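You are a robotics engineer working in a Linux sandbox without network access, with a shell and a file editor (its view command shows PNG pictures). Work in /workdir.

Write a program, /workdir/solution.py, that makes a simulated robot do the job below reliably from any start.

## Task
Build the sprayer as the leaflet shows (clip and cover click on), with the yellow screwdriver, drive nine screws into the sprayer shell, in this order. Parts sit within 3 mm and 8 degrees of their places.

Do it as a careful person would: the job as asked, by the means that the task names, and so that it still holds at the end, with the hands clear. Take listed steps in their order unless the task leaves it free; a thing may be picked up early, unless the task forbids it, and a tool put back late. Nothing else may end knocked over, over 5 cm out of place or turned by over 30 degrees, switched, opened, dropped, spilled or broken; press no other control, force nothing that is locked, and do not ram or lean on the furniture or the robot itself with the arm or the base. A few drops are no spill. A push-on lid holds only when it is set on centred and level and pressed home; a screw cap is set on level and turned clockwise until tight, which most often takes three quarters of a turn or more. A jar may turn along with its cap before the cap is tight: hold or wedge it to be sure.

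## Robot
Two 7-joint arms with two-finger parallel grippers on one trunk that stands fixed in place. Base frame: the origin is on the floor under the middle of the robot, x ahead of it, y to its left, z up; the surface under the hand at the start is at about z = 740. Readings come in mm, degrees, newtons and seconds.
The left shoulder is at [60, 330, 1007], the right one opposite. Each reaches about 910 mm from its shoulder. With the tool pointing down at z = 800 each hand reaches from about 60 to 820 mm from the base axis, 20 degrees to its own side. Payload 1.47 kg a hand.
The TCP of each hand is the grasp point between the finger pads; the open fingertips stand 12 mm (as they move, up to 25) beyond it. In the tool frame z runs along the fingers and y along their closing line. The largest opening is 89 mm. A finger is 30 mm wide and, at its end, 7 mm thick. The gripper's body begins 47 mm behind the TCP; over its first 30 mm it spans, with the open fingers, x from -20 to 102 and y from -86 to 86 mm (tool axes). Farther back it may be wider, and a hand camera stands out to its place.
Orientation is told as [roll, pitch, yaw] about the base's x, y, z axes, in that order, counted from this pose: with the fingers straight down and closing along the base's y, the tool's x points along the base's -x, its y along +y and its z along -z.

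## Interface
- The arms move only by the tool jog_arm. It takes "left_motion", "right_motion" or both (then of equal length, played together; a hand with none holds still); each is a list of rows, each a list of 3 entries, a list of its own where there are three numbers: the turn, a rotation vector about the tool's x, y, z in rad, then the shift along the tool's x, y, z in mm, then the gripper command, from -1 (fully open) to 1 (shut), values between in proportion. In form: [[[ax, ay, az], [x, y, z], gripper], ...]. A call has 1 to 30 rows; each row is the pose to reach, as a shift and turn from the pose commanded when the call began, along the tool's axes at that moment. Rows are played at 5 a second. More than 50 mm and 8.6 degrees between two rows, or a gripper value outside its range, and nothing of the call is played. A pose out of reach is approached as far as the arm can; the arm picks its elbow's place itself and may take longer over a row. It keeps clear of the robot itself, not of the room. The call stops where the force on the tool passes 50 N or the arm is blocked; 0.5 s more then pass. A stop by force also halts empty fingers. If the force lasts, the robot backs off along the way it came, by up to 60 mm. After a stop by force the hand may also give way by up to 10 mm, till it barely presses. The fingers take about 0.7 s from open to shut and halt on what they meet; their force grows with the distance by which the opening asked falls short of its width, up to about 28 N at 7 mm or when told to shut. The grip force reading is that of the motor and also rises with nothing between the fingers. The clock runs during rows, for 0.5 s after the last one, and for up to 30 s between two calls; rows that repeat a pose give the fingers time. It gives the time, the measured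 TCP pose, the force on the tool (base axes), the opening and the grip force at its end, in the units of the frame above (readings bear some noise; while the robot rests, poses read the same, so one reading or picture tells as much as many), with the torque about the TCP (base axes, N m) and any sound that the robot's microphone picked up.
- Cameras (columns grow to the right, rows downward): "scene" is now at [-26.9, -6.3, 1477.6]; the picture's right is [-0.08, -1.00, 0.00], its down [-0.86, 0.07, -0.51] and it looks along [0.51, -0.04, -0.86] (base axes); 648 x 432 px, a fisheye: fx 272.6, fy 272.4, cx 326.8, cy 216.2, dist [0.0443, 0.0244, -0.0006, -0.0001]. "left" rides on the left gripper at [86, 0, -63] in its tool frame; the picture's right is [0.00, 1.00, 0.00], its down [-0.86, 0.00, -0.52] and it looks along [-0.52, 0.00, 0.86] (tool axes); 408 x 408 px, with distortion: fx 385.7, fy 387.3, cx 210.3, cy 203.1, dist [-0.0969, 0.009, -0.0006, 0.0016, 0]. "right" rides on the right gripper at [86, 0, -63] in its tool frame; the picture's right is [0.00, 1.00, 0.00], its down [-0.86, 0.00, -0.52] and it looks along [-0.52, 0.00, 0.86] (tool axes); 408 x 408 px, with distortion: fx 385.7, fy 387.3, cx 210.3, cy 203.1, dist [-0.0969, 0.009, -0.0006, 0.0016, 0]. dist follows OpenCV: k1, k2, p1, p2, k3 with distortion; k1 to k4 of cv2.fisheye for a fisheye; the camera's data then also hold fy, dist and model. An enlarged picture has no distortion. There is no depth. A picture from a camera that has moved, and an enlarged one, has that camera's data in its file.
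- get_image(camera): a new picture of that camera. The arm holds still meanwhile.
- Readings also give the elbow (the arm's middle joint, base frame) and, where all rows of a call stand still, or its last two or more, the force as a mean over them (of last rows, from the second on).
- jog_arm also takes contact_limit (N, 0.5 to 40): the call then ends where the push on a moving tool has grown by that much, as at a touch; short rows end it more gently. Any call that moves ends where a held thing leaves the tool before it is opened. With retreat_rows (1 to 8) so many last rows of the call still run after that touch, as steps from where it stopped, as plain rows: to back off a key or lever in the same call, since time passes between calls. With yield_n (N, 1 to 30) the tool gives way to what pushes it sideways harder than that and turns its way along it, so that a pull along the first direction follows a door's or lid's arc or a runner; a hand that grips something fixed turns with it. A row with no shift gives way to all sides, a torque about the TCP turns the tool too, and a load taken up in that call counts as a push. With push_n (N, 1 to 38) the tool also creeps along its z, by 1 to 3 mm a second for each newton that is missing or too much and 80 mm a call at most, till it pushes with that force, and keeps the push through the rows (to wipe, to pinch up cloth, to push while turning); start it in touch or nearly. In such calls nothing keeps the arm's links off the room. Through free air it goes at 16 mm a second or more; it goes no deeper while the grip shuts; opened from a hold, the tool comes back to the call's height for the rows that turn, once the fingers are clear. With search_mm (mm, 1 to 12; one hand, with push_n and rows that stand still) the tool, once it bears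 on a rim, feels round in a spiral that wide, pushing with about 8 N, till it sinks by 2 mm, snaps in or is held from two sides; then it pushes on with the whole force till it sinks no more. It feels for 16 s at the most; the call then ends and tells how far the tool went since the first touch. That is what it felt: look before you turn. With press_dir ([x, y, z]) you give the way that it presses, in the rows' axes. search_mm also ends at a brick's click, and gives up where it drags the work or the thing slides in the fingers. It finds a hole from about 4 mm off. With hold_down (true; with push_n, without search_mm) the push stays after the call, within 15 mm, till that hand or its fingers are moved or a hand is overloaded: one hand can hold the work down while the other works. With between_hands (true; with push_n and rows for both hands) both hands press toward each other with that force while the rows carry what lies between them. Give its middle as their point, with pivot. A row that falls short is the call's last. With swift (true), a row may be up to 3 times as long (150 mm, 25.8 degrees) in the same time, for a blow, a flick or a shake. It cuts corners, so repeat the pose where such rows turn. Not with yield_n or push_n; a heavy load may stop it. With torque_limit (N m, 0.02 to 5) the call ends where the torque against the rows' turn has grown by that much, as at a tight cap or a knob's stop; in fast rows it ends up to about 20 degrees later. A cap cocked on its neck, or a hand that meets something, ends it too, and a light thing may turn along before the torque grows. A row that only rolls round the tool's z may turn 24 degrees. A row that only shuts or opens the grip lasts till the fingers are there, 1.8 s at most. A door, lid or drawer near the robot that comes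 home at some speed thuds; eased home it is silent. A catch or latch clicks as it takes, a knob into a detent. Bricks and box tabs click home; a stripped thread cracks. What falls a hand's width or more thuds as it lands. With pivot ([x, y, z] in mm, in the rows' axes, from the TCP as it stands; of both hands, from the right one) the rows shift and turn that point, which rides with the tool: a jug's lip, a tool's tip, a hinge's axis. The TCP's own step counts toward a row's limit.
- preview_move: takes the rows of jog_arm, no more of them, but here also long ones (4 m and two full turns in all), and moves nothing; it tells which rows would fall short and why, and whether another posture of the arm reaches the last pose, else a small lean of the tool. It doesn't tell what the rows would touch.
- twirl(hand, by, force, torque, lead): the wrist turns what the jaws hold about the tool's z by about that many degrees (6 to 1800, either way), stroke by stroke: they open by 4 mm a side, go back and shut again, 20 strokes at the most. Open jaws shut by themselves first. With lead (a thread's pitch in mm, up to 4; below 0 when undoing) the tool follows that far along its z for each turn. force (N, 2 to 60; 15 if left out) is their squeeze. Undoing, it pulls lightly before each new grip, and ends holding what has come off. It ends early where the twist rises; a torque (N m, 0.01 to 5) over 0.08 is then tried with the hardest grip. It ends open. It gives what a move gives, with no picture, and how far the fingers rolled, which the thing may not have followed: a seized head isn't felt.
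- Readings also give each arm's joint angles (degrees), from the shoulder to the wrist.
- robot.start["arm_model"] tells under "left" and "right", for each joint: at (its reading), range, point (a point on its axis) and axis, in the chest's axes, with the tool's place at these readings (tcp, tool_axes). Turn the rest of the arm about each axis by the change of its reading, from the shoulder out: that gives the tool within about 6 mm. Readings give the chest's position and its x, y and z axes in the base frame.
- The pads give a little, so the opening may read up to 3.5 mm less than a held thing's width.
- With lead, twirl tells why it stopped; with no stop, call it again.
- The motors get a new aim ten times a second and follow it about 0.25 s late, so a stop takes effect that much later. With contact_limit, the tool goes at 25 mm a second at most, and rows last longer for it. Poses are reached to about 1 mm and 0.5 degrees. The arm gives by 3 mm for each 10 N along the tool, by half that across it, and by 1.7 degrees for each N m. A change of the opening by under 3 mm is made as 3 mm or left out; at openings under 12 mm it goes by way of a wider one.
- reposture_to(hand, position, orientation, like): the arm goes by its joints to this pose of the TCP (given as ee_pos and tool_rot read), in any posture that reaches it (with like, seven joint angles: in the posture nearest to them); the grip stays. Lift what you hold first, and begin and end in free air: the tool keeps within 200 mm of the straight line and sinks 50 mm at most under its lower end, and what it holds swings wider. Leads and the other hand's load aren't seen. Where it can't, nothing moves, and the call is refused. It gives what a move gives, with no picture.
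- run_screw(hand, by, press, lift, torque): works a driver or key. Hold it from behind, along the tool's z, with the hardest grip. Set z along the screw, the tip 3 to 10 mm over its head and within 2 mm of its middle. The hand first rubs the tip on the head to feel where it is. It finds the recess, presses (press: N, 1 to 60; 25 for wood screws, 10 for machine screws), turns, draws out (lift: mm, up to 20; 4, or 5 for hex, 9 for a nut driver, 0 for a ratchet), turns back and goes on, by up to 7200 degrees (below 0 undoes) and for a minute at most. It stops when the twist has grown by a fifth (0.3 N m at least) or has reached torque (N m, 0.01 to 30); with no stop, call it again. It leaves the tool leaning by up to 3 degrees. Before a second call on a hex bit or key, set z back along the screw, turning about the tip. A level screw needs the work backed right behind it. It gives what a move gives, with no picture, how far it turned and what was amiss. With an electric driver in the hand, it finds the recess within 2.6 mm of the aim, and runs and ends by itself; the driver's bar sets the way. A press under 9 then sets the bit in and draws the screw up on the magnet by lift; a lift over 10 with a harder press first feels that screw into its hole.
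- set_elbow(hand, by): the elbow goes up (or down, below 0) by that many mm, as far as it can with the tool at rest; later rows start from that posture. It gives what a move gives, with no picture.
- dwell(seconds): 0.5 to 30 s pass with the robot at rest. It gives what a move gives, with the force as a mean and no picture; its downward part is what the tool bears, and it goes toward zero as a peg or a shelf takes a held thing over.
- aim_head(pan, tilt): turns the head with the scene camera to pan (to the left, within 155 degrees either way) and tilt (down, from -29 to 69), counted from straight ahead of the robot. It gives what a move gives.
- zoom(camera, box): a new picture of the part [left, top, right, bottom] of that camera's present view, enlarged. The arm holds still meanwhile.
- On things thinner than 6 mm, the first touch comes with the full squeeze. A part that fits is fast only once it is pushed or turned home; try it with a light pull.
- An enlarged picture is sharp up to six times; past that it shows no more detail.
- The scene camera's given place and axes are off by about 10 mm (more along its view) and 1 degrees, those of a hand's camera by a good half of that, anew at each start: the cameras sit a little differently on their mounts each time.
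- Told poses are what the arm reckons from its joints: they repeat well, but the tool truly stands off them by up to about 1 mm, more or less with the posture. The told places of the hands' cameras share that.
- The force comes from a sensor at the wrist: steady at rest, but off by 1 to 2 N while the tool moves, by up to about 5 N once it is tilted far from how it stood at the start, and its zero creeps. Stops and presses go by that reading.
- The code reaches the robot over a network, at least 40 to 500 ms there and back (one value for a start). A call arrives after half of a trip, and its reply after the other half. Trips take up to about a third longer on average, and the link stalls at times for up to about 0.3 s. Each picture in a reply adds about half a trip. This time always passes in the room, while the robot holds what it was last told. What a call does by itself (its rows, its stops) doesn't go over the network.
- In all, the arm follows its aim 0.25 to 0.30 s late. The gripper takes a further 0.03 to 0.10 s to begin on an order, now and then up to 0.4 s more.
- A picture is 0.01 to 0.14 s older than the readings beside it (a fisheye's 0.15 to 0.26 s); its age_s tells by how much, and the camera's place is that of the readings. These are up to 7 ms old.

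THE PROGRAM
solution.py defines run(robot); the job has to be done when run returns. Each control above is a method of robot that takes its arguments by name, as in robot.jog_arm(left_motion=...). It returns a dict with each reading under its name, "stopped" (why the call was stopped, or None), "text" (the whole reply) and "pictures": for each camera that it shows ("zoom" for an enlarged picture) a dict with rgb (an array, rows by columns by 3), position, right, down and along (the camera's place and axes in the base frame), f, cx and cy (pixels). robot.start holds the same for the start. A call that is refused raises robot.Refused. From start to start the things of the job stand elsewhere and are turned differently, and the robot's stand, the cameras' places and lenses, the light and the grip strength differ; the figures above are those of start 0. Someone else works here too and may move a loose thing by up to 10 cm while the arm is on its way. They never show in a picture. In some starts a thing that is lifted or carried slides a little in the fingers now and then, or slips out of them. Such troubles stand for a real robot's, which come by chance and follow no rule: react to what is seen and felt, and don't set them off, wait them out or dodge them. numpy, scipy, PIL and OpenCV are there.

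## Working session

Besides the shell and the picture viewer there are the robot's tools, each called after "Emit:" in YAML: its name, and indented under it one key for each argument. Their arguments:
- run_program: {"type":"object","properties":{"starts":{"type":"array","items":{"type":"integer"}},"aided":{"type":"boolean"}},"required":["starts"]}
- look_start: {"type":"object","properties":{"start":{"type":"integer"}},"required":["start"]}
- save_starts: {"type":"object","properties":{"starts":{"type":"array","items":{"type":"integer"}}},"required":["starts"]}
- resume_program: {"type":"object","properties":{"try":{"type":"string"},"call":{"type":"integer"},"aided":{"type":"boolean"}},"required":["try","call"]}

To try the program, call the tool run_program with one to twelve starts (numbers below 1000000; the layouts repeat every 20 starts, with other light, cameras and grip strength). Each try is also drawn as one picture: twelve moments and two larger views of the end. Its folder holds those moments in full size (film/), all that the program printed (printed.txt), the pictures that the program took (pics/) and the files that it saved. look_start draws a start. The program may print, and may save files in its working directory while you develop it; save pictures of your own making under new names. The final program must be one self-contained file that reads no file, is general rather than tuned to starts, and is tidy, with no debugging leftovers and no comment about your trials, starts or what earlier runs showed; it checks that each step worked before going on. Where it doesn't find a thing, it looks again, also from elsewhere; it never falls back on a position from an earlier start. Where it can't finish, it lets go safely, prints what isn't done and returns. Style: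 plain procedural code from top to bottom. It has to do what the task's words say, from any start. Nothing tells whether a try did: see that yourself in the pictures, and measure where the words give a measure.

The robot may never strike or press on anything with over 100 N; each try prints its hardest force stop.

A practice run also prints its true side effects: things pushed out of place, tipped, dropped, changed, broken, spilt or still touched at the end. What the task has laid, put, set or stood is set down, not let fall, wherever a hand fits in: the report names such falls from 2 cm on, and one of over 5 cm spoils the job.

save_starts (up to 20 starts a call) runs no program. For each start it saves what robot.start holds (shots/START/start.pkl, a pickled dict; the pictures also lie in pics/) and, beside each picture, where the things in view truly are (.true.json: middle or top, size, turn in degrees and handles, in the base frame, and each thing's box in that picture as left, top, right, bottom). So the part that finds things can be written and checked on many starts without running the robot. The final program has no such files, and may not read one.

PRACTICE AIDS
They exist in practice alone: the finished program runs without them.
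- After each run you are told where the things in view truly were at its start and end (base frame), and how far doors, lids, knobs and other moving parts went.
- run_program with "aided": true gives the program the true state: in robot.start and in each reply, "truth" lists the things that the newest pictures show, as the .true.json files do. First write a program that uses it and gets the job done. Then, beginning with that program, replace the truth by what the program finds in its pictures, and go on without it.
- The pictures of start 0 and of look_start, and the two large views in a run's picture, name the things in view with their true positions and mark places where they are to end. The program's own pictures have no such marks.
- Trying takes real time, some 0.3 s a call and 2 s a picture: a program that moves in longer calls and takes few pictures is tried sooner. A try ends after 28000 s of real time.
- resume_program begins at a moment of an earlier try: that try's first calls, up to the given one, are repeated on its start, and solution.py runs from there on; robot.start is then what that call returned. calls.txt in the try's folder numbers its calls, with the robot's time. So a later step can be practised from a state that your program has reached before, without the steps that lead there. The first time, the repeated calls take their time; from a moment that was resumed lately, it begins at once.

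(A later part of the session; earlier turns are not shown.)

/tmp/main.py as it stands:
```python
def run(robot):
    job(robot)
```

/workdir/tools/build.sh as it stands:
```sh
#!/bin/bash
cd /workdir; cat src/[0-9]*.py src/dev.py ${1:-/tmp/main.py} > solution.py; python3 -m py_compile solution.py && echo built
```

```bash
cd /workdir && sed -n 330,600p src/70_steps.py; cat tools/summ.py
```

```text
    lift(hand, 25)


def release(hand):
    load = state[hand]["load"]
    state["things"][load["name"]] = load_pose(hand)
    state[hand]["load"] = None
    set_opening(hand, opened(load["width"], 2.5))
    lift(hand, 40)


def offsets_to_try():
    """Where to aim, try by try, with something that has to find its way in: first along the barrel, then all round."""
    angles = np.radians(heading(state["things"]["nest"][:3, 0]) + np.array([180, 0, 60, 240, 120, 300]))
    return [np.zeros(3)] * 2 + [radius * np.array([np.cos(angle), np.sin(angle), 0]) for radius in (0.9, 1.8) for angle in angles]


def clicked():
    """Whether a catch has been heard to take since the last pick, and has not come undone again."""
    return state["heard"].rfind("snap") > state["heard"].rfind("pop")


def wriggle(hand, goal):
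    """Sways the hand under a light push for as long as that lets it sink towards a goal. Returns how far above it stays."""
    high, gain = tool(hand)[2, 3] - goal[2, 3], np.inf
    while high > 1.6 and gain > 0.5:
        sway = [shift(state["things"]["nest"][:3, :3] @ [2.5 * np.sin(2 * phase), 2 * np.sin(phase), 0])
                for phase in np.arange(1, 21) * np.pi / 10]
        play(hand, [step @ raised(goal, high) for step in sway], push_n=3, press_dir=(-tool(hand)[2, :3]).tolist())
        gain, high = high - (tool(hand)[2, 3] - goal[2, 3]), tool(hand)[2, 3] - goal[2, 3]
        say("   wriggle", high)
    return high


def place(hand, goal, snug, drop=0):
    """Sets the load down at a goal. Where that is snug and the load lands on an edge, measures the hold and feels around."""
    load = state[hand]["load"]
    name = load["name"]
    above = 30 if name == "shell" else 24
    for attempt, offset in enumerate(offsets_to_try()):
        if attempt in (0, 1, 8):
            travel(hand, raised(goal @ load["hold"], 40))
            check_grip(hand)
            if attempt or name in MARKS or glance(hand) > 1.1 or not load["sure"] or CHAOS.get("measure"):
                measure_hold(hand)
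        target = shift(offset) @ raised(goal @ load["hold"], drop)
        home_in(hand, raised(target, above))
        below = 3 if snug else 10
        high = lower(hand, raised(target, -below), 7 if snug and name not in HANDLES else 3.5) - below
        check_grip(hand)
        if snug and name == "shell":
            high = wriggle(hand, target)
        say("   placed", name, attempt, high, load_pose(hand)[:3, 3] - goal[:3, 3])
        if high < (3 if name in ("shell", *PRESS_POINTS) else 1.6) or clicked() or attempt > 1 and not snug:
            release(hand)
            return
        lift(hand, above - high)
    raise Trouble(f"the {name} does not go down into its place")


def let_go(hand):
    """Frees a hand of its load: puts it back where it came from, or failing that sets it down where it is."""
    load = state[hand]["load"]
    try:
        play(hand, [state[hand]["aim"]] * 2)
        check_grip(hand)
        place(hand, load["from"], False)
    except Trouble as trouble:
        say("  let go:", trouble)
        if state[hand]["load"] and holds_on(hand):
            lower(hand, raised(state[hand]["aim"], TABLE - load_pose(hand)[2, 3]), 4)
            release(hand)
        elif state[hand]["load"]:
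            state["lost"][load["name"]] = load_pose(hand)[:3, 3]
            state[hand]["load"] = None


def recover():
    """Gets both hands empty and clear after a step has gone wrong."""
    for hand in sorted(HANDS, key=lambda hand: bool(state[hand]["load"])):
        if state[hand]["load"]:
            let_go(hand)
        if state[hand]["grip"] == 1:
            set_opening(hand, opened(float(reading(hand, "gripper_width")), 2.5))
        rise(hand, 30)
        park(hand)


def press(name, point, force):
    """Presses straight down on a point of a thing with shut fingers."""
    target = apply(state["things"][name], point)
    poses = np.array([shift(target) @ pointing_down(yaw) @ shift(0, 0, -tip_reach(0)) for yaw in range(0, 360, 30)])
    costs = np.array([reach_costs(hand, poses) + room_costs(name, poses) for hand in HANDS])
    side, k = np.unravel_index(costs.argmin(), costs.shape)
    hand = HANDS[side]
    park(other(hand))
    set_opening(hand, 0)
    travel(hand, raised(poses[k], 20))
    home_in(hand, raised(poses[k], 10))
    lower(hand, raised(poses[k], -5), 4)
    lower(hand, raised(poses[k], -20), force, 1)
    lift(hand, 40)


def click_on(name):
    """Presses a part until its catch is heard."""
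    for force, point in zip((30, 38, 38), PRESS_POINTS[name]):
        press(name, point, force)
        if clicked():
            return
    raise Trouble(f"the {name} does not click")


def seat_fit(name, seat, views):
    """The merit and the pose of a part in its seat, or close by where that fits the views clearly better."""
    fits = [settle(name, seat, views, (4, 4, 4, 3, 3, 3))]
    if name not in MARKS:
        merit, pose = settle(name, search_in_depth(name, views, seat[:3, 3], 12, [seat])[0][1], views, (8, 8, 8, 3, 3, 3))
        fits.append((merit - 0.2, pose))
    return ranked(fits)[0]


def sits(name, hand=None):
    """Looks whether a part is in its seat. Where it shows beside that, its pose is noted."""
    seat = min(seats_of(name), key=lambda seat: gap(seat, state["things"][name])[1])
    views = views_of(name, seat, hand)
    merit, pose = seat_fit(name, seat, views)
    say(" seated", name, views[0]["camera"], merit, (inverse(seat) @ pose)[:3, 3], ypr_(inverse(seat) @ pose))
    there = merit > 0.8 and is_at(name, seat, pose)
    state["things"][name] = seat if there or merit <= 0.8 else pose
    return there


def fit_part(name):
    """Takes a part one carry further. Returns whether it is then in its seat."""
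    locate(name)
    if not in_seat(name):
        carry = plan(name)
        hand = carry["hand"]
        say(" plan", name, hand, carry["final"], carry["cost"], carry["width"], carry["drop"], "hold", carry["hold"][:3, 3], carry["hold"][:3, 2],
            "tool z", (state["things"][name] @ carry["hold"])[:3, 2], "goal", carry["goal"][:3, 3], carry["goal"][2, :3])
        pick(name, carry)
        lead_in = shift(COVER_LEAD_IN if name == "cover" and carry["final"] else [0, 0, 0])
        place(hand, carry["goal"] @ lead_in, carry["final"] or name in SLABS, carry["drop"])
        if not carry["final"] or not sits(name, hand):
            return False
    if name in PRESS_POINTS:
        click_on(name)
        return sits(name)
    return True


def check_part(name):
    """Looks whether a part is still in its seat, and puts it in anew if not. Returns whether it is then there."""
    return in_seat(name) and sits(name) or fit_part(name)


# ---------------------------------------------------------------- the screws

def look_into(well):
    """Looks straight down a well. Returns how far off it is from where it was thought to be, and whether it has its screw.

    A screw's head shows as a disc in a dark ring, while an empty well darkens to its middle.
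    """
    mouth = apply(state["things"]["cover"], WELLS[well])
    view = look_down(mouth, 180, 25)
    view["mouth"] = mouth
    spots = find_wells(view, mouth)
    if not len(spots):
        raise Trouble("a well of the cover was not made out")
    middle = spots[np.linalg.norm(spots - project(view, mouth), axis=1).argmin()]
    rows, columns = np.indices(view["rgb"].shape[:2])
    image, contrasts = grey(view), []
    for across in np.arange(-0.6, 0.61, 0.2):
        for down in np.arange(-0.6, 0.61, 0.2):
            out = np.hypot((columns - middle[0]) / scale_at(view, mouth) - across, (rows - middle[1]) / scale_at(view, mouth) - down)
            contrasts.append(1 - image[(out > 2.5) & (out < 2.75)].mean() / image[(out > 1.6) & (out < 2.1)].mean())
    say("  screw at", view["camera"], on_level(view, middle, mouth[2]) - mouth, view["pose"][2, 2])
    say("  screw contrast", well, max(contrasts))
    return on_level(view, middle, mouth[2]) - mouth, max(contrasts) > 0.2


def empty_wells():
    """The wells that have no screw. Corrects the place of the cover on the way."""
    offsets, screwed = zip(*map(look_into, WELL_ORDER))
    state["things"]["cover"] = shift(np.median(offsets, axis=0)) @ state["things"]["cover"]
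    return [well for well, done in zip(WELL_ORDER, screwed) if not done]


def drive_screw(hand, well, yaw):
    """Finds a well with the driver's nose and pushes until the screw is in."""
    load = state[hand]["load"]
    for attempt, offset in enumerate(offsets_to_try()):
        if attempt in (0, 1, 8):
            travel(hand, over_well(well, yaw, 15) @ load["hold"])
            check_grip(hand)
            if attempt or not load["sure"] or glance(hand) > 2:
                measure_hold(hand)
                glance(hand)
                load["sure"] = True
        mouth = shift(1.4 * offset) @ over_well(well, yaw, 0) @ load["hold"]
        home_in(hand, raised(mouth, 5))
        depth = 14 - lower(hand, raised(mouth, -14), 4, 3)
        check_grip(hand)
        say("  well", well, attempt, "depth", depth)
        if depth > 2.5:
            play(hand, [state[hand]["aim"]] * 9, push_n=12, press_dir=(-tool(hand)[2, :3]).tolist())
            say("  pushed", tool(hand)[:3, 3] - mouth[:3, 3], reading(hand, "wrist_force"))
            load["hold"] = inverse(over_well(well, yaw, -WELL_DEPTH)) @ raised(mouth, tool(hand)[2, 3] - mouth[2, 3])
            lift(hand, 34)
            return
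        lift(hand, 7)
    raise Trouble("the driver does not find its way into a well")


def level_over_cover(hand, yaw):
    """Brings the driver level over the cover if the arm can, so that it is upright only well away from the bench's edge."""
    pose = shift(apply(state["things"]["cover"], [0, 20, 45])) @ turn(Z, yaw) @ state[hand]["load"]["hold"]
    say("  level", way_to(hand, pose) is not None)
    if postures(hand, pose)[1][0] > 0.1 and way_to(hand, pose) is not None:
        travel(hand, pose)


def drive_screws():
    """Drives the screws that are still missing and lays the driver back. Returns whether there was nothing left to do."""
    wells = empty_wells()
    locate("driver")
    start = state["things"]["driver"]
    home = state.get("home", start)
    if not wells and gap(start, home)[0] < 25 and gap(start, home)[1] < 15:
        return True
    carry = plan_driver(start, home, bool(wells))
    if carry is None:
        wells, carry = [], plan_driver(start, home, False)
    if carry is None:
        raise Trouble("there is no way to grasp the driver")
    hand = carry["hand"]
    state["things"]["driver"] = carry["start"]
    say(" plan driver", hand, carry["cost"], carry["yaw"], carry["hold"][:3, 3], carry["hold"][:3, 2])
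    pick("driver", carry)
    state["home"] = home
    if wells:
        level_over_cover(hand, carry["yaw"])
        for well in wells:
            drive_screw(hand, well, carry["yaw"])
        level_over_cover(hand, carry["yaw"])
    place(hand, carry["goal"], False)
    state["things"]["driver"] = home
    return False
import sys,glob,re,os
for d in sorted(glob.glob('/workdir/runs/%s_start*'%sys.argv[1]), key=lambda s:int(s.split('start')[-1])):
    if len(sys.argv)>2 and d.split('start')[-1] not in sys.argv[2:]: continue
    L=open(d+'/out.txt').read().split('\n'); print('##',os.path.basename(d)); part=''
    seats=[]
    for l in L:
        s=l.strip()
        if s.startswith('====='): part=s.split()[1]
        if s.startswith('CHECKPOINT screws'): part='screws'
        show=any(k in s for k in ('TROUBLE','FAILED','DONE','RECHECK','let go','NEW KEYS','refused','via ','spots','CHAOS'))
        if s.startswith('>') and 'snap' not in s and 'left the tool' not in s: show=True
        if s.startswith('placed') and int(s.split()[2])>0: show=True
        if s.startswith('well ') and int(s.split()[2])>0: show=True
        if s.startswith('plan ') and ' False ' in s: show=True; s=s[:40]
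        if s.startswith('inspect') and float(s.split()[3])<1.4: show=True; s=s[:100]
        if s.startswith('seated') and float(s.split()[3])<1.15: show=True
        if s.startswith('watch cost') and not s.endswith('2'): show=True
        if s.startswith('level False'): show=True
        if show: print('  ',part,'|',s[:170])
    c=[float(l.split()[-1]) for l in L if 'screw contrast' in l][-9:]
    if c: print('   screws min %.2f'%min(c))
```

```bash
cd /workdir && tools/build.sh
```

```text
built
```

Emit:
run_program:
  starts: [13,14,15,16,17,18,19,3,10]

```text
start 13: the program ran to its end; ended at 1170 s after 760 calls; force stops 0; side effects: none; picture: runs/036_start13/film.png
truly, at the start (base frame, mm): pump motor middle [483.0, 180.0, 760.0], turned -101.0 degrees; pump head middle [566.0, 97.0, 753.0], turned 60.0 degrees; green circuit board middle [481.0, 44.0, 763.0], turned -90.0 degrees; line filter middle [416.0, 181.0, 758.0], turned -101.0 degrees; brass jet middle [416.0, 110.0, 755.0], turned 90.0 degrees; blue lamp board middle [416.0, 41.0, 761.0], turned -90.0 degrees; sprayer cell middle [342.0, 191.0, 757.0], turned -90.0 degrees; orange motor clip middle [435.0, 322.0, 746.0], turned 27.0 degrees; sprayer cover middle [471.0, -460.0, 753.0], turned 170.0 degrees; yellow screwdriver middle [614.0, 2.0, 757.0], turned -170.0 degrees; sprayer shell middle [453.0, -150.0, 771.0], turned -90.0 degrees; grey parts board middle [406.0, 113.0, 749.0], turned -90.0 degrees; leaflet middle [785.0, -42.0, 873.0], turned -91.0 degrees; motor stock box middle [763.0, 360.0, 770.0], turned -88.0 degrees; motor stock box middle [758.0, 450.0, 770.0], turned -93.0 degrees
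truly, at the end (base frame, mm): pump motor middle [513.0, -73.0, 778.0], turned -69.0 degrees; pump head middle [513.0, -109.0, 778.0], turned -90.0 degrees; line filter middle [514.0, -188.0, 778.0], turned -69.0 degrees; sprayer cell middle [424.0, -74.0, 780.0], turned -90.0 degrees; orange motor clip middle [513.0, -73.0, 784.0], turned 90.0 degrees; sprayer cover middle [454.0, -149.0, 791.0], turned -90.0 degrees; yellow screwdriver middle [614.0, 3.0, 757.0], turned -168.0 degrees; sprayer shell middle [454.0, -150.0, 771.0], turned -90.0 degrees

start 14: the program ran to its end; ended at 1468 s after 791 calls; force stops 0; side effects: none; picture: runs/036_start14/film.png
truly, at the start (base frame, mm): pump motor middle [648.0, 293.0, 760.0], turned -100.0 degrees; pump head middle [401.0, 280.0, 753.0], turned 36.0 degrees; green circuit board middle [646.0, 157.0, 763.0], turned -90.0 degrees; line filter middle [581.0, 293.0, 758.0], turned -100.0 degrees; brass jet middle [581.0, 222.0, 755.0], turned 91.0 degrees; blue lamp board middle [581.0, 153.0, 761.0], turned -90.0 degrees; red contact middle [533.0, 247.0, 762.0], turned -90.0 degrees; black contact middle [483.0, 247.0, 762.0], turned -90.0 degrees; sprayer cell middle [507.0, 303.0, 757.0], turned -90.0 degrees; teal micro switch middle [560.0, 356.0, 743.0], turned -169.0 degrees; orange motor clip middle [712.0, 279.0, 746.0], turned -35.0 degrees; sprayer cover middle [528.0, -335.0, 753.0], turned -90.0 degrees; yellow screwdriver middle [375.0, 18.0, 757.0], turned 161.0 degrees; sprayer shell middle [603.0, -50.0, 771.0], turned -90.0 degrees; grey parts board middle [571.0, 225.0, 749.0], turned -90.0 degrees
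truly, at the end (base frame, mm): pump motor middle [663.0, 27.0, 778.0], turned -78.0 degrees; pump head middle [662.0, -9.0, 778.0], turned -90.0 degrees; green circuit board middle [660.0, -48.0, 777.0], turned -90.0 degrees; line filter middle [663.0, -89.0, 778.0], turned -10.0 degrees; brass jet middle [663.0, -134.0, 778.0], turned -6.0 degrees; blue lamp board middle [662.0, -140.0, 781.0], turned -90.0 degrees; red contact middle [608.0, 25.0, 777.0], turned -90.0 degrees; black contact middle [537.0, 25.0, 777.0], turned -90.0 degrees; sprayer cell middle [573.0, 26.0, 780.0], turned -90.0 degrees; teal micro switch middle [624.0, -13.0, 780.0], turned 90.0 degrees; orange motor clip middle [663.0, 27.0, 784.0], turned -90.0 degrees; sprayer cover middle [603.0, -49.0, 791.0], turned -90.0 degrees; yellow screwdriver middle [375.0, 18.0, 757.0], turned 163.0 degrees; sprayer shell middle [603.0, -50.0, 771.0], turned -90.0 degrees

start 15: the program ran to its end; ended at 1536 s after 946 calls; force stops 0; side effects: none; picture: runs/036_start15/film.png
truly, at the start (base frame, mm): pump motor middle [453.0, 230.0, 760.0], turned -84.0 degrees; pump head middle [586.0, 72.0, 753.0], turned 42.0 degrees; green circuit board middle [491.0, 100.0, 763.0], turned -73.0 degrees; line filter middle [389.0, 211.0, 758.0], turned -84.0 degrees; brass jet middle [410.0, 143.0, 755.0], turned 107.0 degrees; blue lamp board middle [430.0, 77.0, 761.0], turned -73.0 degrees; red contact middle [356.0, 153.0, 762.0], turned -73.0 degrees; sprayer cell middle [315.0, 199.0, 757.0], turned -73.0 degrees; orange motor clip middle [621.0, 129.0, 746.0], turned 57.0 degrees; sprayer cover middle [477.0, -475.0, 753.0], turned -149.0 degrees; yellow screwdriver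 middle [621.0, -124.0, 757.0], turned 7.0 degrees; sprayer shell middle [453.0, -150.0, 771.0], turned -90.0 degrees; grey parts board middle [399.0, 143.0, 749.0], turned -73.0 degrees; leaflet middle [769.0, 2.0, 873.0], turned -92.0 degrees
truly, at the end (base frame, mm): pump motor middle [513.0, -73.0, 778.0], turned -87.0 degrees; pump head middle [512.0, -109.0, 778.0], turned -90.0 degrees; green circuit board middle [511.0, -147.0, 777.0], turned -90.0 degrees; line filter middle [513.0, -188.0, 778.0], turned -87.0 degrees; brass jet middle [513.0, -234.0, 778.0], turned -65.0 degrees; blue lamp board middle [513.0, -240.0, 781.0], turned -90.0 degrees; red contact middle [458.0, -75.0, 777.0], turned -90.0 degrees; sprayer cell middle [423.0, -75.0, 780.0], turned -90.0 degrees; orange motor clip middle [513.0, -73.0, 784.0], turned -90.0 degrees; sprayer cover middle [453.0, -150.0, 791.0], turned -90.0 degrees; yellow screwdriver middle [643.0, -272.0, 757.0], turned 52.0 degrees; sprayer shell middle [453.0, -150.0, 771.0], turned -90.0 degrees
Stopped: there is no way to grasp the driver. Not done: screws.

start 16: the program ran to its end; ended at 1162 s after 699 calls; force stops 0; side effects: none; picture: runs/036_start16/film.png
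truly, at the start (base frame, mm): pump motor middle [548.0, 235.0, 760.0], turned -108.0 degrees; pump head middle [658.0, -116.0, 753.0], turned -66.0 degrees; green circuit board middle [531.0, 100.0, 763.0], turned -96.0 degrees; line filter middle [482.0, 242.0, 758.0], turned -108.0 degrees; brass jet middle [474.0, 172.0, 755.0], turned 84.0 degrees; blue lamp board middle [466.0, 103.0, 761.0], turned -96.0 degrees; red contact middle [429.0, 202.0, 762.0], turned -96.0 degrees; black contact middle [379.0, 207.0, 762.0], turned -96.0 degrees; sprayer cell middle [409.0, 260.0, 757.0], turned -96.0 degrees; teal micro switch middle [626.0, 180.0, 750.0], turned 165.0 degrees; orange motor clip middle [591.0, 240.0, 750.0], turned -6.0 degrees; sprayer cover middle [562.0, -489.0, 753.0], turned 35.0 degrees; yellow screwdriver middle [435.0, -276.0, 757.0], turned -52.0 degrees; sprayer shell middle [503.0, -100.0, 771.0], turned -90.0 degrees; grey parts board middle [464.0, 176.0, 749.0], turned -96.0 degrees
truly, at the end (base frame, mm): pump motor middle [563.0, -23.0, 778.0], turned -54.0 degrees; green circuit board middle [561.0, -97.0, 777.0], turned -90.0 degrees; line filter middle [564.0, -139.0, 778.0], turned -53.0 degrees; brass jet middle [564.0, -184.0, 778.0], turned 2.0 degrees; blue lamp board middle [563.0, -190.0, 781.0], turned -90.0 degrees; red contact middle [508.0, -25.0, 777.0], turned -90.0 degrees; black contact middle [437.0, -25.0, 777.0], turned -90.0 degrees; sprayer cell middle [473.0, -24.0, 780.0], turned -90.0 degrees; teal micro switch middle [525.0, -62.0, 780.0], turned -90.0 degrees; orange motor clip middle [563.0, -23.0, 784.0], turned -90.0 degrees; sprayer cover middle [503.0, -100.0, 791.0], turned -90.0 degrees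; yellow screwdriver middle [435.0, -276.0, 757.0], turned -53.0 degrees; sprayer shell middle [503.0, -100.0, 771.0], turned -90.0 degrees

start 17: the program ran to its end; ended at 1297 s after 817 calls; force stops 0; side effects: none; picture: runs/036_start17/film.png
truly, at the start (base frame, mm): pump motor middle [476.0, 293.0, 760.0], turned -103.0 degrees; pump head middle [276.0, -39.0, 753.0], turned -67.0 degrees; green circuit board middle [469.0, 157.0, 763.0], turned -92.0 degrees; line filter middle [409.0, 296.0, 758.0], turned -103.0 degrees; brass jet middle [407.0, 225.0, 755.0], turned 89.0 degrees; sprayer cell middle [336.0, 308.0, 757.0], turned -92.0 degrees; teal micro switch middle [445.0, 231.0, 756.0], turned 105.0 degrees; orange motor clip middle [568.0, 369.0, 746.0], turned 24.0 degrees; sprayer cover middle [378.0, -438.0, 753.0], turned -11.0 degrees; yellow screwdriver middle [589.0, -342.0, 757.0], turned -17.0 degrees; sprayer shell middle [453.0, -50.0, 771.0], turned -90.0 degrees; grey parts board middle [396.0, 228.0, 749.0], turned -92.0 degrees; leaflet middle [736.0, 33.0, 873.0], turned -88.0 degrees; motor stock box middle [763.0, 460.0, 770.0], turned -88.0 degrees; motor stock box middle [758.0, 550.0, 770.0], turned -93.0 degrees
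truly, at the end (base frame, mm): pump motor middle [513.0, 27.0, 778.0], turned -66.0 degrees; green circuit board middle [511.0, -47.0, 777.0], turned -90.0 degrees; line filter middle [514.0, -88.0, 778.0], turned -65.0 degrees; brass jet middle [514.0, -133.0, 778.0], turned 3.0 degrees; teal micro switch middle [475.0, -12.0, 780.0], turned -90.0 degrees; orange motor clip middle [513.0, 27.0, 784.0], turned -89.0 degrees; sprayer cover middle [453.0, -50.0, 791.0], turned -90.0 degrees; yellow screwdriver middle [543.0, -364.0, 757.0], turned -12.0 degrees; sprayer shell middle [453.0, -50.0, 771.0], turned -90.0 degrees; grey parts board middle [396.0, 228.0, 749.0], turned -92.0 degrees

start 18: the program ran to its end; ended at 1379 s after 766 calls; force stops 0; side effects: none; picture: runs/036_start18/film.png
truly, at the start (base frame, mm): pump motor middle [617.0, 243.0, 760.0], turned -93.0 degrees; pump head middle [747.0, -12.0, 753.0], turned 107.0 degrees; green circuit board middle [632.0, 108.0, 763.0], turned -83.0 degrees; line filter middle [551.0, 235.0, 758.0], turned -93.0 degrees; brass jet middle [560.0, 165.0, 755.0], turned 98.0 degrees; red contact middle [509.0, 183.0, 762.0], turned -83.0 degrees; black contact middle [459.0, 177.0, 762.0], turned -83.0 degrees; sprayer cell middle [476.0, 236.0, 757.0], turned -83.0 degrees; teal micro switch middle [563.0, 303.0, 750.0], turned 177.0 degrees; orange motor clip middle [805.0, 5.0, 746.0], turned -161.0 degrees; sprayer cover middle [496.0, -409.0, 753.0], turned -89.0 degrees; yellow screwdriver middle [656.0, -373.0, 757.0], turned -2.0 degrees; sprayer shell middle [603.0, -100.0, 771.0], turned -90.0 degrees; grey parts board middle [549.0, 166.0, 749.0], turned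 -83.0 degrees
truly, at the end (base frame, mm): pump motor middle [663.0, -23.0, 778.0], turned -73.0 degrees; green circuit board middle [661.0, -97.0, 777.0], turned -90.0 degrees; line filter middle [663.0, -138.0, 778.0], turned -72.0 degrees; brass jet middle [663.0, -183.0, 778.0], turned 3.0 degrees; red contact middle [608.0, -24.0, 777.0], turned -90.0 degrees; black contact middle [537.0, -24.0, 777.0], turned -90.0 degrees; sprayer cell middle [573.0, -24.0, 780.0], turned -90.0 degrees; teal micro switch middle [624.0, -62.0, 780.0], turned -90.0 degrees; sprayer cover middle [603.0, -99.0, 791.0], turned -90.0 degrees; yellow screwdriver middle [655.0, -374.0, 757.0], turned -2.0 degrees; sprayer shell middle [603.0, -99.0, 771.0], turned -90.0 degrees

start 19: the program ran to its end; ended at 1501 s after 816 calls; force stops 0; side effects: none; picture: runs/036_start19/film.png
truly, at the start (base frame, mm): pump motor middle [610.0, 285.0, 760.0], turned -92.0 degrees; pump head middle [780.0, 76.0, 753.0], turned 72.0 degrees; green circuit board middle [629.0, 151.0, 763.0], turned -81.0 degrees; line filter middle [544.0, 275.0, 758.0], turned -92.0 degrees; brass jet middle [555.0, 205.0, 755.0], turned 100.0 degrees; blue lamp board middle [565.0, 137.0, 761.0], turned -81.0 degrees; red contact middle [503.0, 222.0, 762.0], turned -81.0 degrees; black contact middle [454.0, 214.0, 762.0], turned -81.0 degrees; sprayer cell middle [469.0, 273.0, 757.0], turned -81.0 degrees; teal micro switch middle [678.0, 51.0, 743.0], turned 8.0 degrees; orange motor clip middle [420.0, -31.0, 746.0], turned -33.0 degrees; sprayer cover middle [553.0, -383.0, 753.0], turned 89.0 degrees; yellow screwdriver middle [432.0, -108.0, 760.0], turned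 84.0 degrees; sprayer shell middle [603.0, -100.0, 771.0], turned -90.0 degrees; grey parts board middle [544.0, 206.0, 749.0], turned -81.0 degrees
truly, at the end (base frame, mm): pump motor middle [662.0, -23.0, 778.0], turned -68.0 degrees; green circuit board middle [661.0, -97.0, 777.0], turned -90.0 degrees; line filter middle [662.0, -139.0, 778.0], turned -69.0 degrees; brass jet middle [662.0, -183.0, 778.0], turned 8.0 degrees; blue lamp board middle [663.0, -190.0, 781.0], turned -90.0 degrees; red contact middle [609.0, -25.0, 777.0], turned -90.0 degrees; black contact middle [537.0, -24.0, 777.0], turned -90.0 degrees; sprayer cell middle [573.0, -25.0, 780.0], turned -90.0 degrees; teal micro switch middle [625.0, -62.0, 780.0], turned -90.0 degrees; sprayer cover middle [603.0, -99.0, 791.0], turned -90.0 degrees; yellow screwdriver middle [433.0, -107.0, 760.0], turned 83.0 degrees; sprayer shell middle [603.0, -99.0, 771.0], turned -90.0 degrees

start 3: the program ran to its end; ended at 948 s after 666 calls; force stops 0; side effects: none; picture: runs/036_start3/film.png
truly, at the start (base frame, mm): pump motor middle [640.0, 192.0, 760.0], turned -104.0 degrees; pump head middle [695.0, 105.0, 756.0], turned -31.0 degrees; green circuit board middle [641.0, 56.0, 763.0], turned -89.0 degrees; line filter middle [573.0, 191.0, 758.0], turned -104.0 degrees; brass jet middle [574.0, 120.0, 755.0], turned 92.0 degrees; blue lamp board middle [576.0, 51.0, 761.0], turned -89.0 degrees; red contact middle [526.0, 144.0, 762.0], turned -89.0 degrees; black contact middle [476.0, 143.0, 762.0], turned -89.0 degrees; sprayer cell middle [499.0, 199.0, 757.0], turned -89.0 degrees; teal micro switch middle [394.0, -132.0, 750.0], turned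 -39.0 degrees; orange motor clip middle [388.0, -248.0, 746.0], turned 128.0 degrees; sprayer cover middle [546.0, -547.0, 753.0], turned -126.0 degrees; yellow screwdriver middle [472.0, -351.0, 763.0], turned -49.0 degrees; sprayer shell middle [553.0, -200.0, 771.0], turned -90.0 degrees; grey parts board middle [564.0, 122.0, 749.0], turned -89.0 degrees
truly, at the end (base frame, mm): pump motor middle [613.0, -123.0, 778.0], turned -78.0 degrees; pump head middle [612.0, -159.0, 778.0], turned -90.0 degrees; green circuit board middle [611.0, -197.0, 777.0], turned -90.0 degrees; line filter middle [613.0, -238.0, 778.0], turned -78.0 degrees; brass jet middle [612.0, -283.0, 778.0], turned -45.0 degrees; blue lamp board middle [612.0, -290.0, 781.0], turned -90.0 degrees; red contact middle [559.0, -124.0, 777.0], turned -90.0 degrees; black contact middle [487.0, -124.0, 777.0], turned -90.0 degrees; sprayer cell middle [524.0, -124.0, 780.0], turned -90.0 degrees; sprayer cover middle [553.0, -199.0, 791.0], turned -90.0 degrees; yellow screwdriver middle [471.0, -351.0, 763.0], turned -50.0 degrees; sprayer shell middle [553.0, -200.0, 771.0], turned -90.0 degrees

start 10: the program ran to its end; ended at 1455 s after 834 calls; force stops 0; side effects: none; picture: runs/036_start10/film.png
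truly, at the start (base frame, mm): pump motor middle [634.0, 215.0, 760.0], turned -116.0 degrees; pump head middle [358.0, 58.0, 753.0], turned 98.0 degrees; green circuit board middle [596.0, 84.0, 763.0], turned -105.0 degrees; line filter middle [570.0, 232.0, 758.0], turned -116.0 degrees; brass jet middle [551.0, 164.0, 755.0], turned 75.0 degrees; blue lamp board middle [532.0, 98.0, 761.0], turned -105.0 degrees; red contact middle [511.0, 201.0, 762.0], turned -105.0 degrees; black contact middle [463.0, 214.0, 762.0], turned -105.0 degrees; sprayer cell middle [501.0, 262.0, 757.0], turned -105.0 degrees; teal micro switch middle [388.0, -37.0, 750.0], turned 52.0 degrees; orange motor clip middle [720.0, -74.0, 746.0], turned 24.0 degrees; sprayer cover middle [503.0, -456.0, 753.0], turned 109.0 degrees; yellow screwdriver middle [428.0, -213.0, 757.0], turned -177.0 degrees; sprayer shell middle [553.0, -150.0, 771.0], turned -90.0 degrees; grey parts board middle [541.0, 170.0, 749.0], turned -105.0 degrees
truly, at the end (base frame, mm): pump motor middle [614.0, -73.0, 778.0], turned -23.0 degrees; green circuit board middle [610.0, -148.0, 777.0], turned -90.0 degrees; line filter middle [613.0, -189.0, 778.0], turned -74.0 degrees; brass jet middle [613.0, -234.0, 778.0], turned 6.0 degrees; blue lamp board middle [613.0, -240.0, 781.0], turned -90.0 degrees; red contact middle [560.0, -75.0, 777.0], turned -90.0 degrees; black contact middle [488.0, -75.0, 777.0], turned -90.0 degrees; sprayer cell middle [524.0, -75.0, 780.0], turned -75.0 degrees; sprayer cover middle [553.0, -150.0, 791.0], turned -90.0 degrees; yellow screwdriver middle [427.0, -213.0, 757.0], turned -180.0 degrees; sprayer shell middle [553.0, -150.0, 771.0], turned -90.0 degrees
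```

```bash
cd /workdir && python tools/summ.py 036 && grep -h "seated clip" runs/036_*/out.txt | cut -c1-100
```

```text
## 036_start3
   switch | watch cost 13.74 1
   cover | placed cover 1 1.97 [0.3, -0.22, 1.99]
   screws | DONE ['screws'] 948.2 132.62
   screws min 0.45
## 036_start10
   clip | plan clip right False 6.77 31.6 0.0 hold
   filter | TROUBLE the filter has moved 446.0
   filter | refused
   cell | TROUBLE the left hand was stopped on its way: stopped in row 6 (left hand): the held thing left the tool; the commanded pose is now the measured one 739.8
   cell | let go: the cell has slipped out of the fingers
   cell | spots cell [[504.24, 124.17, 751.11]] near [514.03, 80.6, 802.51]
   cover | TROUBLE the fingers met something beside the cover 959.5
   cover | inspect cover right 0.6 [491.11, -427.28, 789.5] [79.9, -28.89, 17.55] moved [48.49, 41.13] ground [
   screws | TROUBLE the right hand was stopped as it rose 1151.1
   screws | let go: the driver has slipped out of the fingers
   screws | spots driver [[430.55, -234.86, 745.0]] near [429.19, -212.56, 782.7]
   screws | watch cost inf 0
   screws | watch cost inf 0
   screws | DONE ['screws'] 1454.6 249.78
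   screws min 0.37
## 036_start13
   head | plan head left False 1.76 28 0.0 hold [0
   clip | plan clip left False 6.8 31.6 0.0 hold [
   clip | TROUBLE the clip has moved 244.6
   clip | inspect clip left -0.5 [446.04, 305.23, 746.31] [61.79, -88.96, -9.64] moved [20.88, 155.24] ground 
   clip | spots clip [[366.49, 368.33, 745.0], [373.91, 351.54, 745.0], [719.78, 343.26, 745.0], [720.27, 369.65, 745.0]] near [435.22, 323.08, 746.0]
   clip | plan clip left False 6.8 31.6 0.0 hold [
   green | placed green 1 12.8 [0.42, 0.26, 12.8]
   green | placed green 2 14.2 [0.37, 1.36, 14.2]
   green | placed green 3 0.4 [0.37, -0.84, 0.4]
   cover | placed cover 1 2.19 [-0.16, -0.36, 2.24]
   screws | watch cost inf 0
   screws | watch cost inf 0
   screws | DONE ['screws'] 1169.9 212.19
   screws min 0.39
## 036_start14
   head | TROUBLE the head has moved 183.5
   head | inspect head left 0.13 [416.71, 263.14, 800.68] [-173.54, 46.81, -174.96] moved [52.9, 136.04] groun
   head | spots head [[414.01, 351.72, 745.0], [565.45, 293.02, 751.07], [505.15, 289.05, 771.0], [563.77, 231.69, 766.99], [519.62, 250.26, 781.0], [232.07, 255.33, 745.0]] near [
   head | inspect head left 1.26 [408.26, 356.19, 753.02] [34.66, -0.19, -0.06] moved [10.83, 34.66] ground [0
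   clip | plan clip left False 6.7 31.6 0.0 hold [
   lamp | placed lamp 1 0.24 [0.2, -0.28, 0.24]
   lamp | seated lamp right 1.14 [0.98, -0.25, 1.13] [0.81, 0.45, 0.17]
   switch | inspect switch left 1.28 [561.12, 356.45, 743.15] [10.54, 0.05, -89.62] moved [0.5, 1.09] ground [0.
   switch | plan switch left False 6.51 20 0.0 hold 
   cover | seated green right 0.72 [-0.1, -0.54, 11.26] [-0.32, -3.13, -11.23]
   cover | inspect green right 1.35 [663.64, -46.92, 777.28] [-90.49, 0.05, 0.4] moved [0.56, 0.53] ground [0.0
   screws | DONE ['screws'] 1468.0 277.48
   screws min 0.39
## 036_start15
   clip | plan clip left False 6.65 31.6 0.0 hold 
   red | placed red 1 0.1 [-0.03, 0.2, 0.11]
   cover | placed cover 1 1.34 [0.56, 0.68, 1.37]
   screws | watch cost inf 0
   screws | watch cost inf 0
   screws | watch cost inf 0
   screws | watch cost inf 0
   screws | TROUBLE the right hand was stopped on its way 960.8
   screws | let go: the right hand was stopped on its way: stopped in row 10 (right hand): the held thing left the tool; the commanded pose is now the measured one
   screws | > None HEARD thud
   screws | spots driver [[663.65, -300.74, 745.0]] near [602.12, -97.73, 812.7]
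   screws | TROUBLE there is no way to grasp the driver 1030.5
   screws | TROUBLE there is no way to grasp the driver 1058.5
   screws | TROUBLE there is no way to grasp the driver 1110.1
   screws | TROUBLE there is no way to grasp the driver 1162.6
   screws | TROUBLE there is no way to grasp the driver 1215.0
   screws | TROUBLE there is no way to grasp the driver 1267.8
   screws | TROUBLE there is no way to grasp the driver 1325.3
   screws | TROUBLE there is no way to grasp the driver 1375.6
   screws | TROUBLE there is no way to grasp the driver 1428.0
   screws | TROUBLE there is no way to grasp the driver 1478.1
   screws | TROUBLE there is no way to grasp the driver 1531.2
   screws | FAILED there is no way to grasp the driver
   screws | DONE ['cover'] 1536.2 406.1
   screws min -0.03
## 036_start16
   clip | watch cost inf 0
   clip | watch cost inf 0
   clip | placed clip 1 4.43 [0.1, 0.31, 4.34]
   clip | placed clip 2 4.23 [0.85, 0.51, 4.14]
   clip | placed clip 3 4.23 [0.7, 0.26, 4.27]
   clip | placed clip 4 4.43 [0.9, 0.46, 4.47]
   clip | placed clip 5 4.33 [-0.75, 0.35, 4.27]
   clip | placed clip 6 4.33 [1.0, 0.4, 4.4]
   clip | placed clip 7 4.03 [-0.31, 0.39, 4.0]
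   clip | watch cost inf 0
   clip | placed clip 8 4.23 [0.49, 0.83, 4.24]
   clip | placed clip 9 7.03 [0.19, -2.71, 7.0]
   clip | placed clip 10 3.43 [0.77, 0.53, 3.44]
   green | placed green 1 -0.2 [0.27, -0.03, -0.17]
   lamp | seated lamp right 1.08 [0.05, 0.38, -0.04] [-0.3, -0.22, 0.1]
   screws | DONE ['screws'] 1161.6 137.41
   screws min 0.26
## 036_start17
   head | inspect head left 1.31 [275.38, -39.3, 753.17] [-67.36, -1.54, -0.2] moved [1.06, 1.5] ground [0.17,
   head | placed head 1 -1.04 [0.24, -0.14, -1.04]
   clip | plan clip left False 6.76 31.6 0.0 hold 
   clip | watch cost 13.0 1
   green | placed green 1 -0.33 [-0.48, -0.11, -0.32]
   black | placed black 1 -0.31 [-0.27, -0.27, -0.34]
   cover | placed cover 1 2.17 [0.07, -0.81, 2.23]
   screws | TROUBLE the driver has moved 942.3
   screws | well 7 1 depth 6.33
   screws | well 5 1 depth -0.73
   screws | well 5 2 depth -1.03
   screws | well 5 3 depth 6.67
   screws | DONE ['screws'] 1297.4 238.96
   screws min 0.42
## 036_start18
   head | plan head right False 2.07 28 0.0 hold [
   head | TROUBLE the head has moved 202.8
   head | inspect head right -0.27 [724.19, 2.76, 795.97] [-130.67, 3.61, -23.67] moved [50.69, 124.79] ground
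   head | spots head [[647.44, -39.07, 782.65], [750.97, 46.24, 745.0], [684.54, -37.26, 782.65], [623.61, -39.48, 782.65], [647.39, -68.0, 782.65], [649.08, 0.28, 785.0]] near [74
   head | plan head left False 2.08 28 0.0 hold [0
   head | watch cost 14.62 1
   clip | plan clip right False 8.12 31.6 0.0 hold
   lamp | placed lamp 1 -0.22 [0.47, -0.22, -0.22]
   screws | DONE ['screws'] 1379.3 167.42
   screws min 0.48
## 036_start19
   head | plan head left False 2.14 28 0.0 hold [0
   head | watch cost 15.1 1
   clip | plan clip right False 6.41 31.6 0.0 hold
   lamp | seated lamp right 1.07 [0.34, 0.5, -0.13] [-0.32, 0.4, 0.13]
   switch | inspect switch left 1.18 [676.85, 51.51, 743.87] [8.34, 0.05, -89.27] moved [8.7, 88.96] ground [0.6
   switch | plan switch left False 7.55 20 0.0 hold 
   switch | watch cost 16.44 1
   screws | well 6 1 depth 6.5
   screws | well 8 1 depth 6.19
   screws | DONE ['screws'] 1501.2 193.2
   screws min 0.54
 seated clip right 1.86 [0.41, -0.25, 1.18] [-0.33, -0.58, 0.34]
 seated clip right 1.78 [0.26, -0.69, 1.28] [-0.2, 1.34, 0.36]
 seated clip left 1.91 [0.2, 0.34, 0.81] [-0.41, 0.68, -0.22]
 seated clip right 1.94 [0.3, 0.31, -0.04] [0.34, 1.2, 0.39]
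 seated clip right 1.58 [-0.31, -0.49, 2.04] [0.27, 0.13, -0.38]
 seated clip right 1.58 [0.56, 2.91, -2.94] [0.34, 0.23, 0.91]
 seated clip left 1.77 [0.23, -1.05, 1.08] [0.67, -0.68, -0.72]
 seated clip right 1.9 [-0.17, 0.15, 1.73] [-0.08, 0.14, 0.1]
 seated clip right 1.92 [-0.37, 0.41, 0.19] [0.42, 1.13, 0.03]
 seated clip left 1.85 [-0.2, 0.43, 0.15] [-0.18, -0.25, 0.16]
 seated clip right 1.79 [-0.1, 0.55, 0.17] [-0.25, 0.76, 0.02]
 seated clip left 1.71 [-0.32, -0.52, -0.68] [1.76, -3.71, -0.01]
 seated clip right 1.85 [0.24, 1.4, 0.43] [0.07, 0.34, -1.95]
 seated clip right 1.85 [-0.6, 0.42, 1.51] [-0.06, 1.44, -0.09]
 seated clip right 1.9 [-0.38, -0.14, -0.04] [-0.08, 0.05, 0.18]
 seated clip right 1.77 [0.17, -0.69, 1.66] [0.39, 0.18, -0.63]
 seated clip right 1.97 [0.1, -0.2, -0.29] [-0.04, 1.39, -0.13]
 seated clip right 1.82 [-0.3, -0.67, 2.3] [0.01, -0.4, 0.08]
 seated clip right 1.83 [0.36, -1.17, 1.45] [-0.05, 0.47, 0.47]
```

```bash
cd /workdir && sed -n '/CHECKPOINT screws/,$p' runs/036_start15/out.txt | cut -c1-260 | grep -v "screw at\|screw contrast" | head -120
```

```text
CHECKPOINT screws 582 814.9
===== screws 814.9 84.9
   tumbled 1.5 against 1.47
inspect driver right 1.47 [620.95, -124.29, 757.15] [97.5, -0.24, 0.0] moved [0.67, 0.67] ground [0.15, 0.24] 
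 plan driver right 2.01 110 [-63.92, 0.0, 16.97] [0.42, 0.0, -0.91]
  hover 1.67 [-0.39, 0.75, -0.0] 0.0
    home [-0.29, -0.25, -0.85] 0.29
   lower 5 False off [0.29, -0.05, -0.15] F [-0.3, -0.2, 1.4]
  width 34.6 34 27.9 [-0.5, -0.3, 1.5]
  level True
   watch cost inf 0
   glance driver moved 4.97 share 0.66 None [-0.52, -0.05, -0.88] w 34.6
    home [-0.45, -0.17, -0.71] 0.23
   lower 4 False off [0.05, 0.07, 0.41] F [-0.2, -0.3, -2.1]
  well 6 0 depth 13.59
  pushed [0.05, 0.67, -29.49] [-2.7, 0.5, 8.9]
   glance driver moved 1.73 share 0.64 0.66 [0.4, 0.1, 0.92] w 34.6
    home [0.34, 0.22, 0.3] 0.36
   lower 4 True off [0.26, -0.42, 6.4] F [-0.1, -0.4, -1.8]
  well 8 0 depth 7.6
  pushed [0.16, 0.58, -8.2] [-1.7, -0.5, 9.5]
   glance driver moved 9.76 share 0.65 0.64 [-0.67, -0.02, 1.75] w 34.6
   watch cost 9.55 2
   watch driver 0.07 slid 3.33 [-2.62, -1.31, -1.64] [0.39, 0.21, 0.72] [0.05, 0.05, 0.04, 0.07, 0.06, 0.06, 0.04, 0.07]  [372.56, -66.9, 902.67] [371.72, -64.09, 900.98]
   glance driver moved 0.64 share 0.65 0.65 [-0.33, -0.01, 0.25] w 34.6
    home [-0.81, -0.38, -0.3] 0.42
   lower 4 True off [0.81, -0.42, 4.3] F [2.0, -0.3, -1.3]
  well 7 0 depth 9.7
  pushed [0.61, 1.08, -10.3] [0.1, 0.5, 9.0]
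   glance driver moved 3.4 share 0.57 0.65 [-0.47, -0.03, -0.48] w 35.3
   watch cost inf 0
   glance driver moved 0.52 share 0.6 0.57 [-0.26, -0.04, -0.16] w 35.3
    home [1.39, 0.03, 0.11] 0.64
    home [1.19, -0.47, 0.31] 0.5
    home [0.39, -1.07, 0.21] 0.27
   lower 4 True off [0.31, -0.33, 7.99] F [-3.7, -1.1, 0.9]
  well 5 0 depth 6.01
  pushed [0.31, 0.47, -6.11] [-4.9, -0.3, 9.1]
   glance driver moved 7.08 share 0.56 0.6 [-2.34, -0.23, 1.02] w 39.9
   watch cost inf 0
   glance driver moved 0.48 share 0.58 0.56 [-0.6, 0.11, 0.1] w 39.9
    home [0.66, -0.33, -1.7] 1.13
    home [0.76, -0.33, -0.9] 0.47
   lower 4 False off [0.84, 2.53, 0.9] F [-12.0, -0.7, 6.6]
  well 1 0 depth 13.1
  pushed [1.54, 3.23, -13.3] [-11.7, 0.1, 9.0]
   glance driver moved 10.69 share 0.46 0.58 [-1.48, 0.06, 1.49] w 44.1
   watch cost inf 0
   glance driver moved 0.91 share 0.46 0.46 [-0.23, 0.04, 0.45] w 44.1
short 11.23 0.26 0 1
TROUBLE the right hand was stopped on its way 960.8 
      > stopped in row 10 (right hand): the held thing left the tool; the commanded pose is now the measured one HEARD None
  let go: the right hand was stopped on its way: stopped in row 10 (right hand): the held thing left the tool; the commanded pose is now the measured one
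      > None HEARD thud
short 14.42 5.67 0 22
reposture right [37.8, -62.2, -37.6, 139.7, -37.8, 91.9, -63.5] [-24.87, -43.44, -0.13, 142.94, -1.59, 74.57, -102.26] [318.87, -457.14, 1038.46]
   -> [-25.0, -43.5, 0.1, 143.0, -1.7, 74.6, -102.2] (np.float64(0.4123105625617109), np.float64(0.19999999999999984))
  spots driver [[663.65, -300.74, 745.0]] near [602.12, -97.73, 812.7]
   tumbled 1.71 against 0.43
inspect driver right 1.66 [642.7, -271.65, 757.63] [-37.57, -0.07, 0.0] moved [38.01, 37.57] ground [0.63, 0.07] 
inspect driver right 1.65 [643.15, -272.06, 757.65] [-37.59, -0.12, 0.0] moved [0.89, 0.12] ground [0.65, 0.12] 
TROUBLE there is no way to grasp the driver 1030.5 
   tumbled 1.61 against 1.59
inspect driver right 1.59 [642.99, -272.1, 757.64] [-37.49, -0.22, 0.0] moved [0.66, 0.25] ground [0.64, 0.22] 
TROUBLE there is no way to grasp the driver 1058.5 
   tumbled 1.6 against 1.58
inspect driver right 1.58 [642.79, -272.07, 757.76] [-37.49, -0.23, 0.0] moved [0.79, 0.23] ground [0.76, 0.23] 
TROUBLE there is no way to grasp the driver 1110.1 
reposture right [43.9, 38.1, -51.5, 78.2, 29.3, 77.5, -67.8] [8.92, 28.43, -0.07, 79.17, -0.18, 72.45, -51.14] [664.3, -236.42, 963.39]
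   -> [8.4, 28.3, 0.5, 79.3, -0.6, 72.4, -51.0] (np.float64(0.9689271825464256), np.float64(0.17001523100640975))
   tumbled 1.62 against 1.61
inspect driver right 1.61 [642.64, -271.8, 757.49] [-37.52, -0.2, 0.0] moved [0.58, 0.2] ground [0.49, 0.2] 
TROUBLE there is no way to grasp the driver 1162.6 
reposture right [57.9, 12.8, -48.4, 122.8, 5.3, 38.4, -152.9] [13.99, 8.71, -3.14, 122.71, -9.14, 38.66, -142.47] [576.3, -246.91, 891.56]
   -> [13.9, 8.6, -3.1, 122.7, -9.3, 38.7, -142.3] (np.float64(0.81646817388322), np.float64(0.1952400645279801))
   tumbled 1.59 against 1.57
inspect driver right 1.57 [642.9, -272.04, 757.24] [-37.46, -0.14, 0.0] moved [0.43, 0.15] ground [0.24, 0.14] 
TROUBLE there is no way to grasp the driver 1215.0 
   tumbled 1.59 against 1.58
inspect driver right 1.58 [642.72, -272.18, 757.4] [-37.5, -0.22, 0.0] moved [0.46, 0.22] ground [0.4, 0.22] 
TROUBLE there is no way to grasp the driver 1267.8 
reposture right [75.3, -22.6, -64.2, 142.6, 13.7, 36.5, -79.4] [-0.48, -8.83, 9.14, 139.78, 43.72, 47.14, -101.33] [466.32, -180.66, 918.84]
   -> [0.0, -9.0, 8.7, 140.0, 43.8, 46.9, -101.3] (np.float64(0.37216568349445395), np.float64(0.16626534443019858))
   tumbled 1.65 against 1.64
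inspect driver right 1.64 [643.09, -271.81, 757.88] [-37.59, -0.17, 0.0] moved [1.02, 0.19] ground [0.88, 0.17] 
TROUBLE there is no way to grasp the driver 1325.3 
   tumbled 1.64 against 1.62
inspect driver right 1.62 [642.74, -271.94, 757.62] [-37.56, -0.14, 0.0] moved [0.73, 0.15] ground [0.62, 0.14] 
TROUBLE there is no way to grasp the driver 1375.6 
reposture right [65.5, -16.3, -54.8, 141.7, 25.0, 38.9, -87.7] [-0.56, -8.76, 9.17, 139.72, 43.82, 47.2, -101.34] [466.62, -180.69, 918.89]
   -> [-0.3, -8.7, 8.9, 139.6, 43.4, 47.2, -100.8] (np.float64(0.729673808409273), np.float64(0.3485981494764138))
   tumbled 1.63 against 1.63
inspect driver right 1.63 [643.04, -271.94, 757.77] [-37.65, -0.13, 0.0] moved [0.83, 0.16] ground [0.77, 0.13] 
TROUBLE there is no way to grasp the driver 1428.0 
   tumbled 1.64 against 1.62
inspect driver right 1.62 [642.82, -272.08, 757.33] [-37.51, -0.17, 0.0] moved [0.42, 0.22] ground [0.33, 0.17] 
TROUBLE there is no way to grasp the driver 1478.1 
reposture right [66.7, -17.0, -56.2, 141.8, 23.6, 39.0, -87.0] [-0.65, -8.72, 9.17, 139.64, 43.66, 47.41, -101.37] [466.33, -181.05, 918.83]
   -> [0.1, -8.9, 8.5, 139.7, 43.2, 47.3, -100.9] (np.float64(0.42007331282701194), np.float64(0.21155637492046037))
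inspect driver right 1.68 [643.13, -271.99, 757.56] [-37.54, -0.12, 0.0] moved [0.64, 0.12] ground [0.56, 0.12] 
TROUBLE there is no way to grasp the driver 1531.2 
FAILED there is no way to grasp the driver
DONE ['cover'] 1536.2 406.1
```

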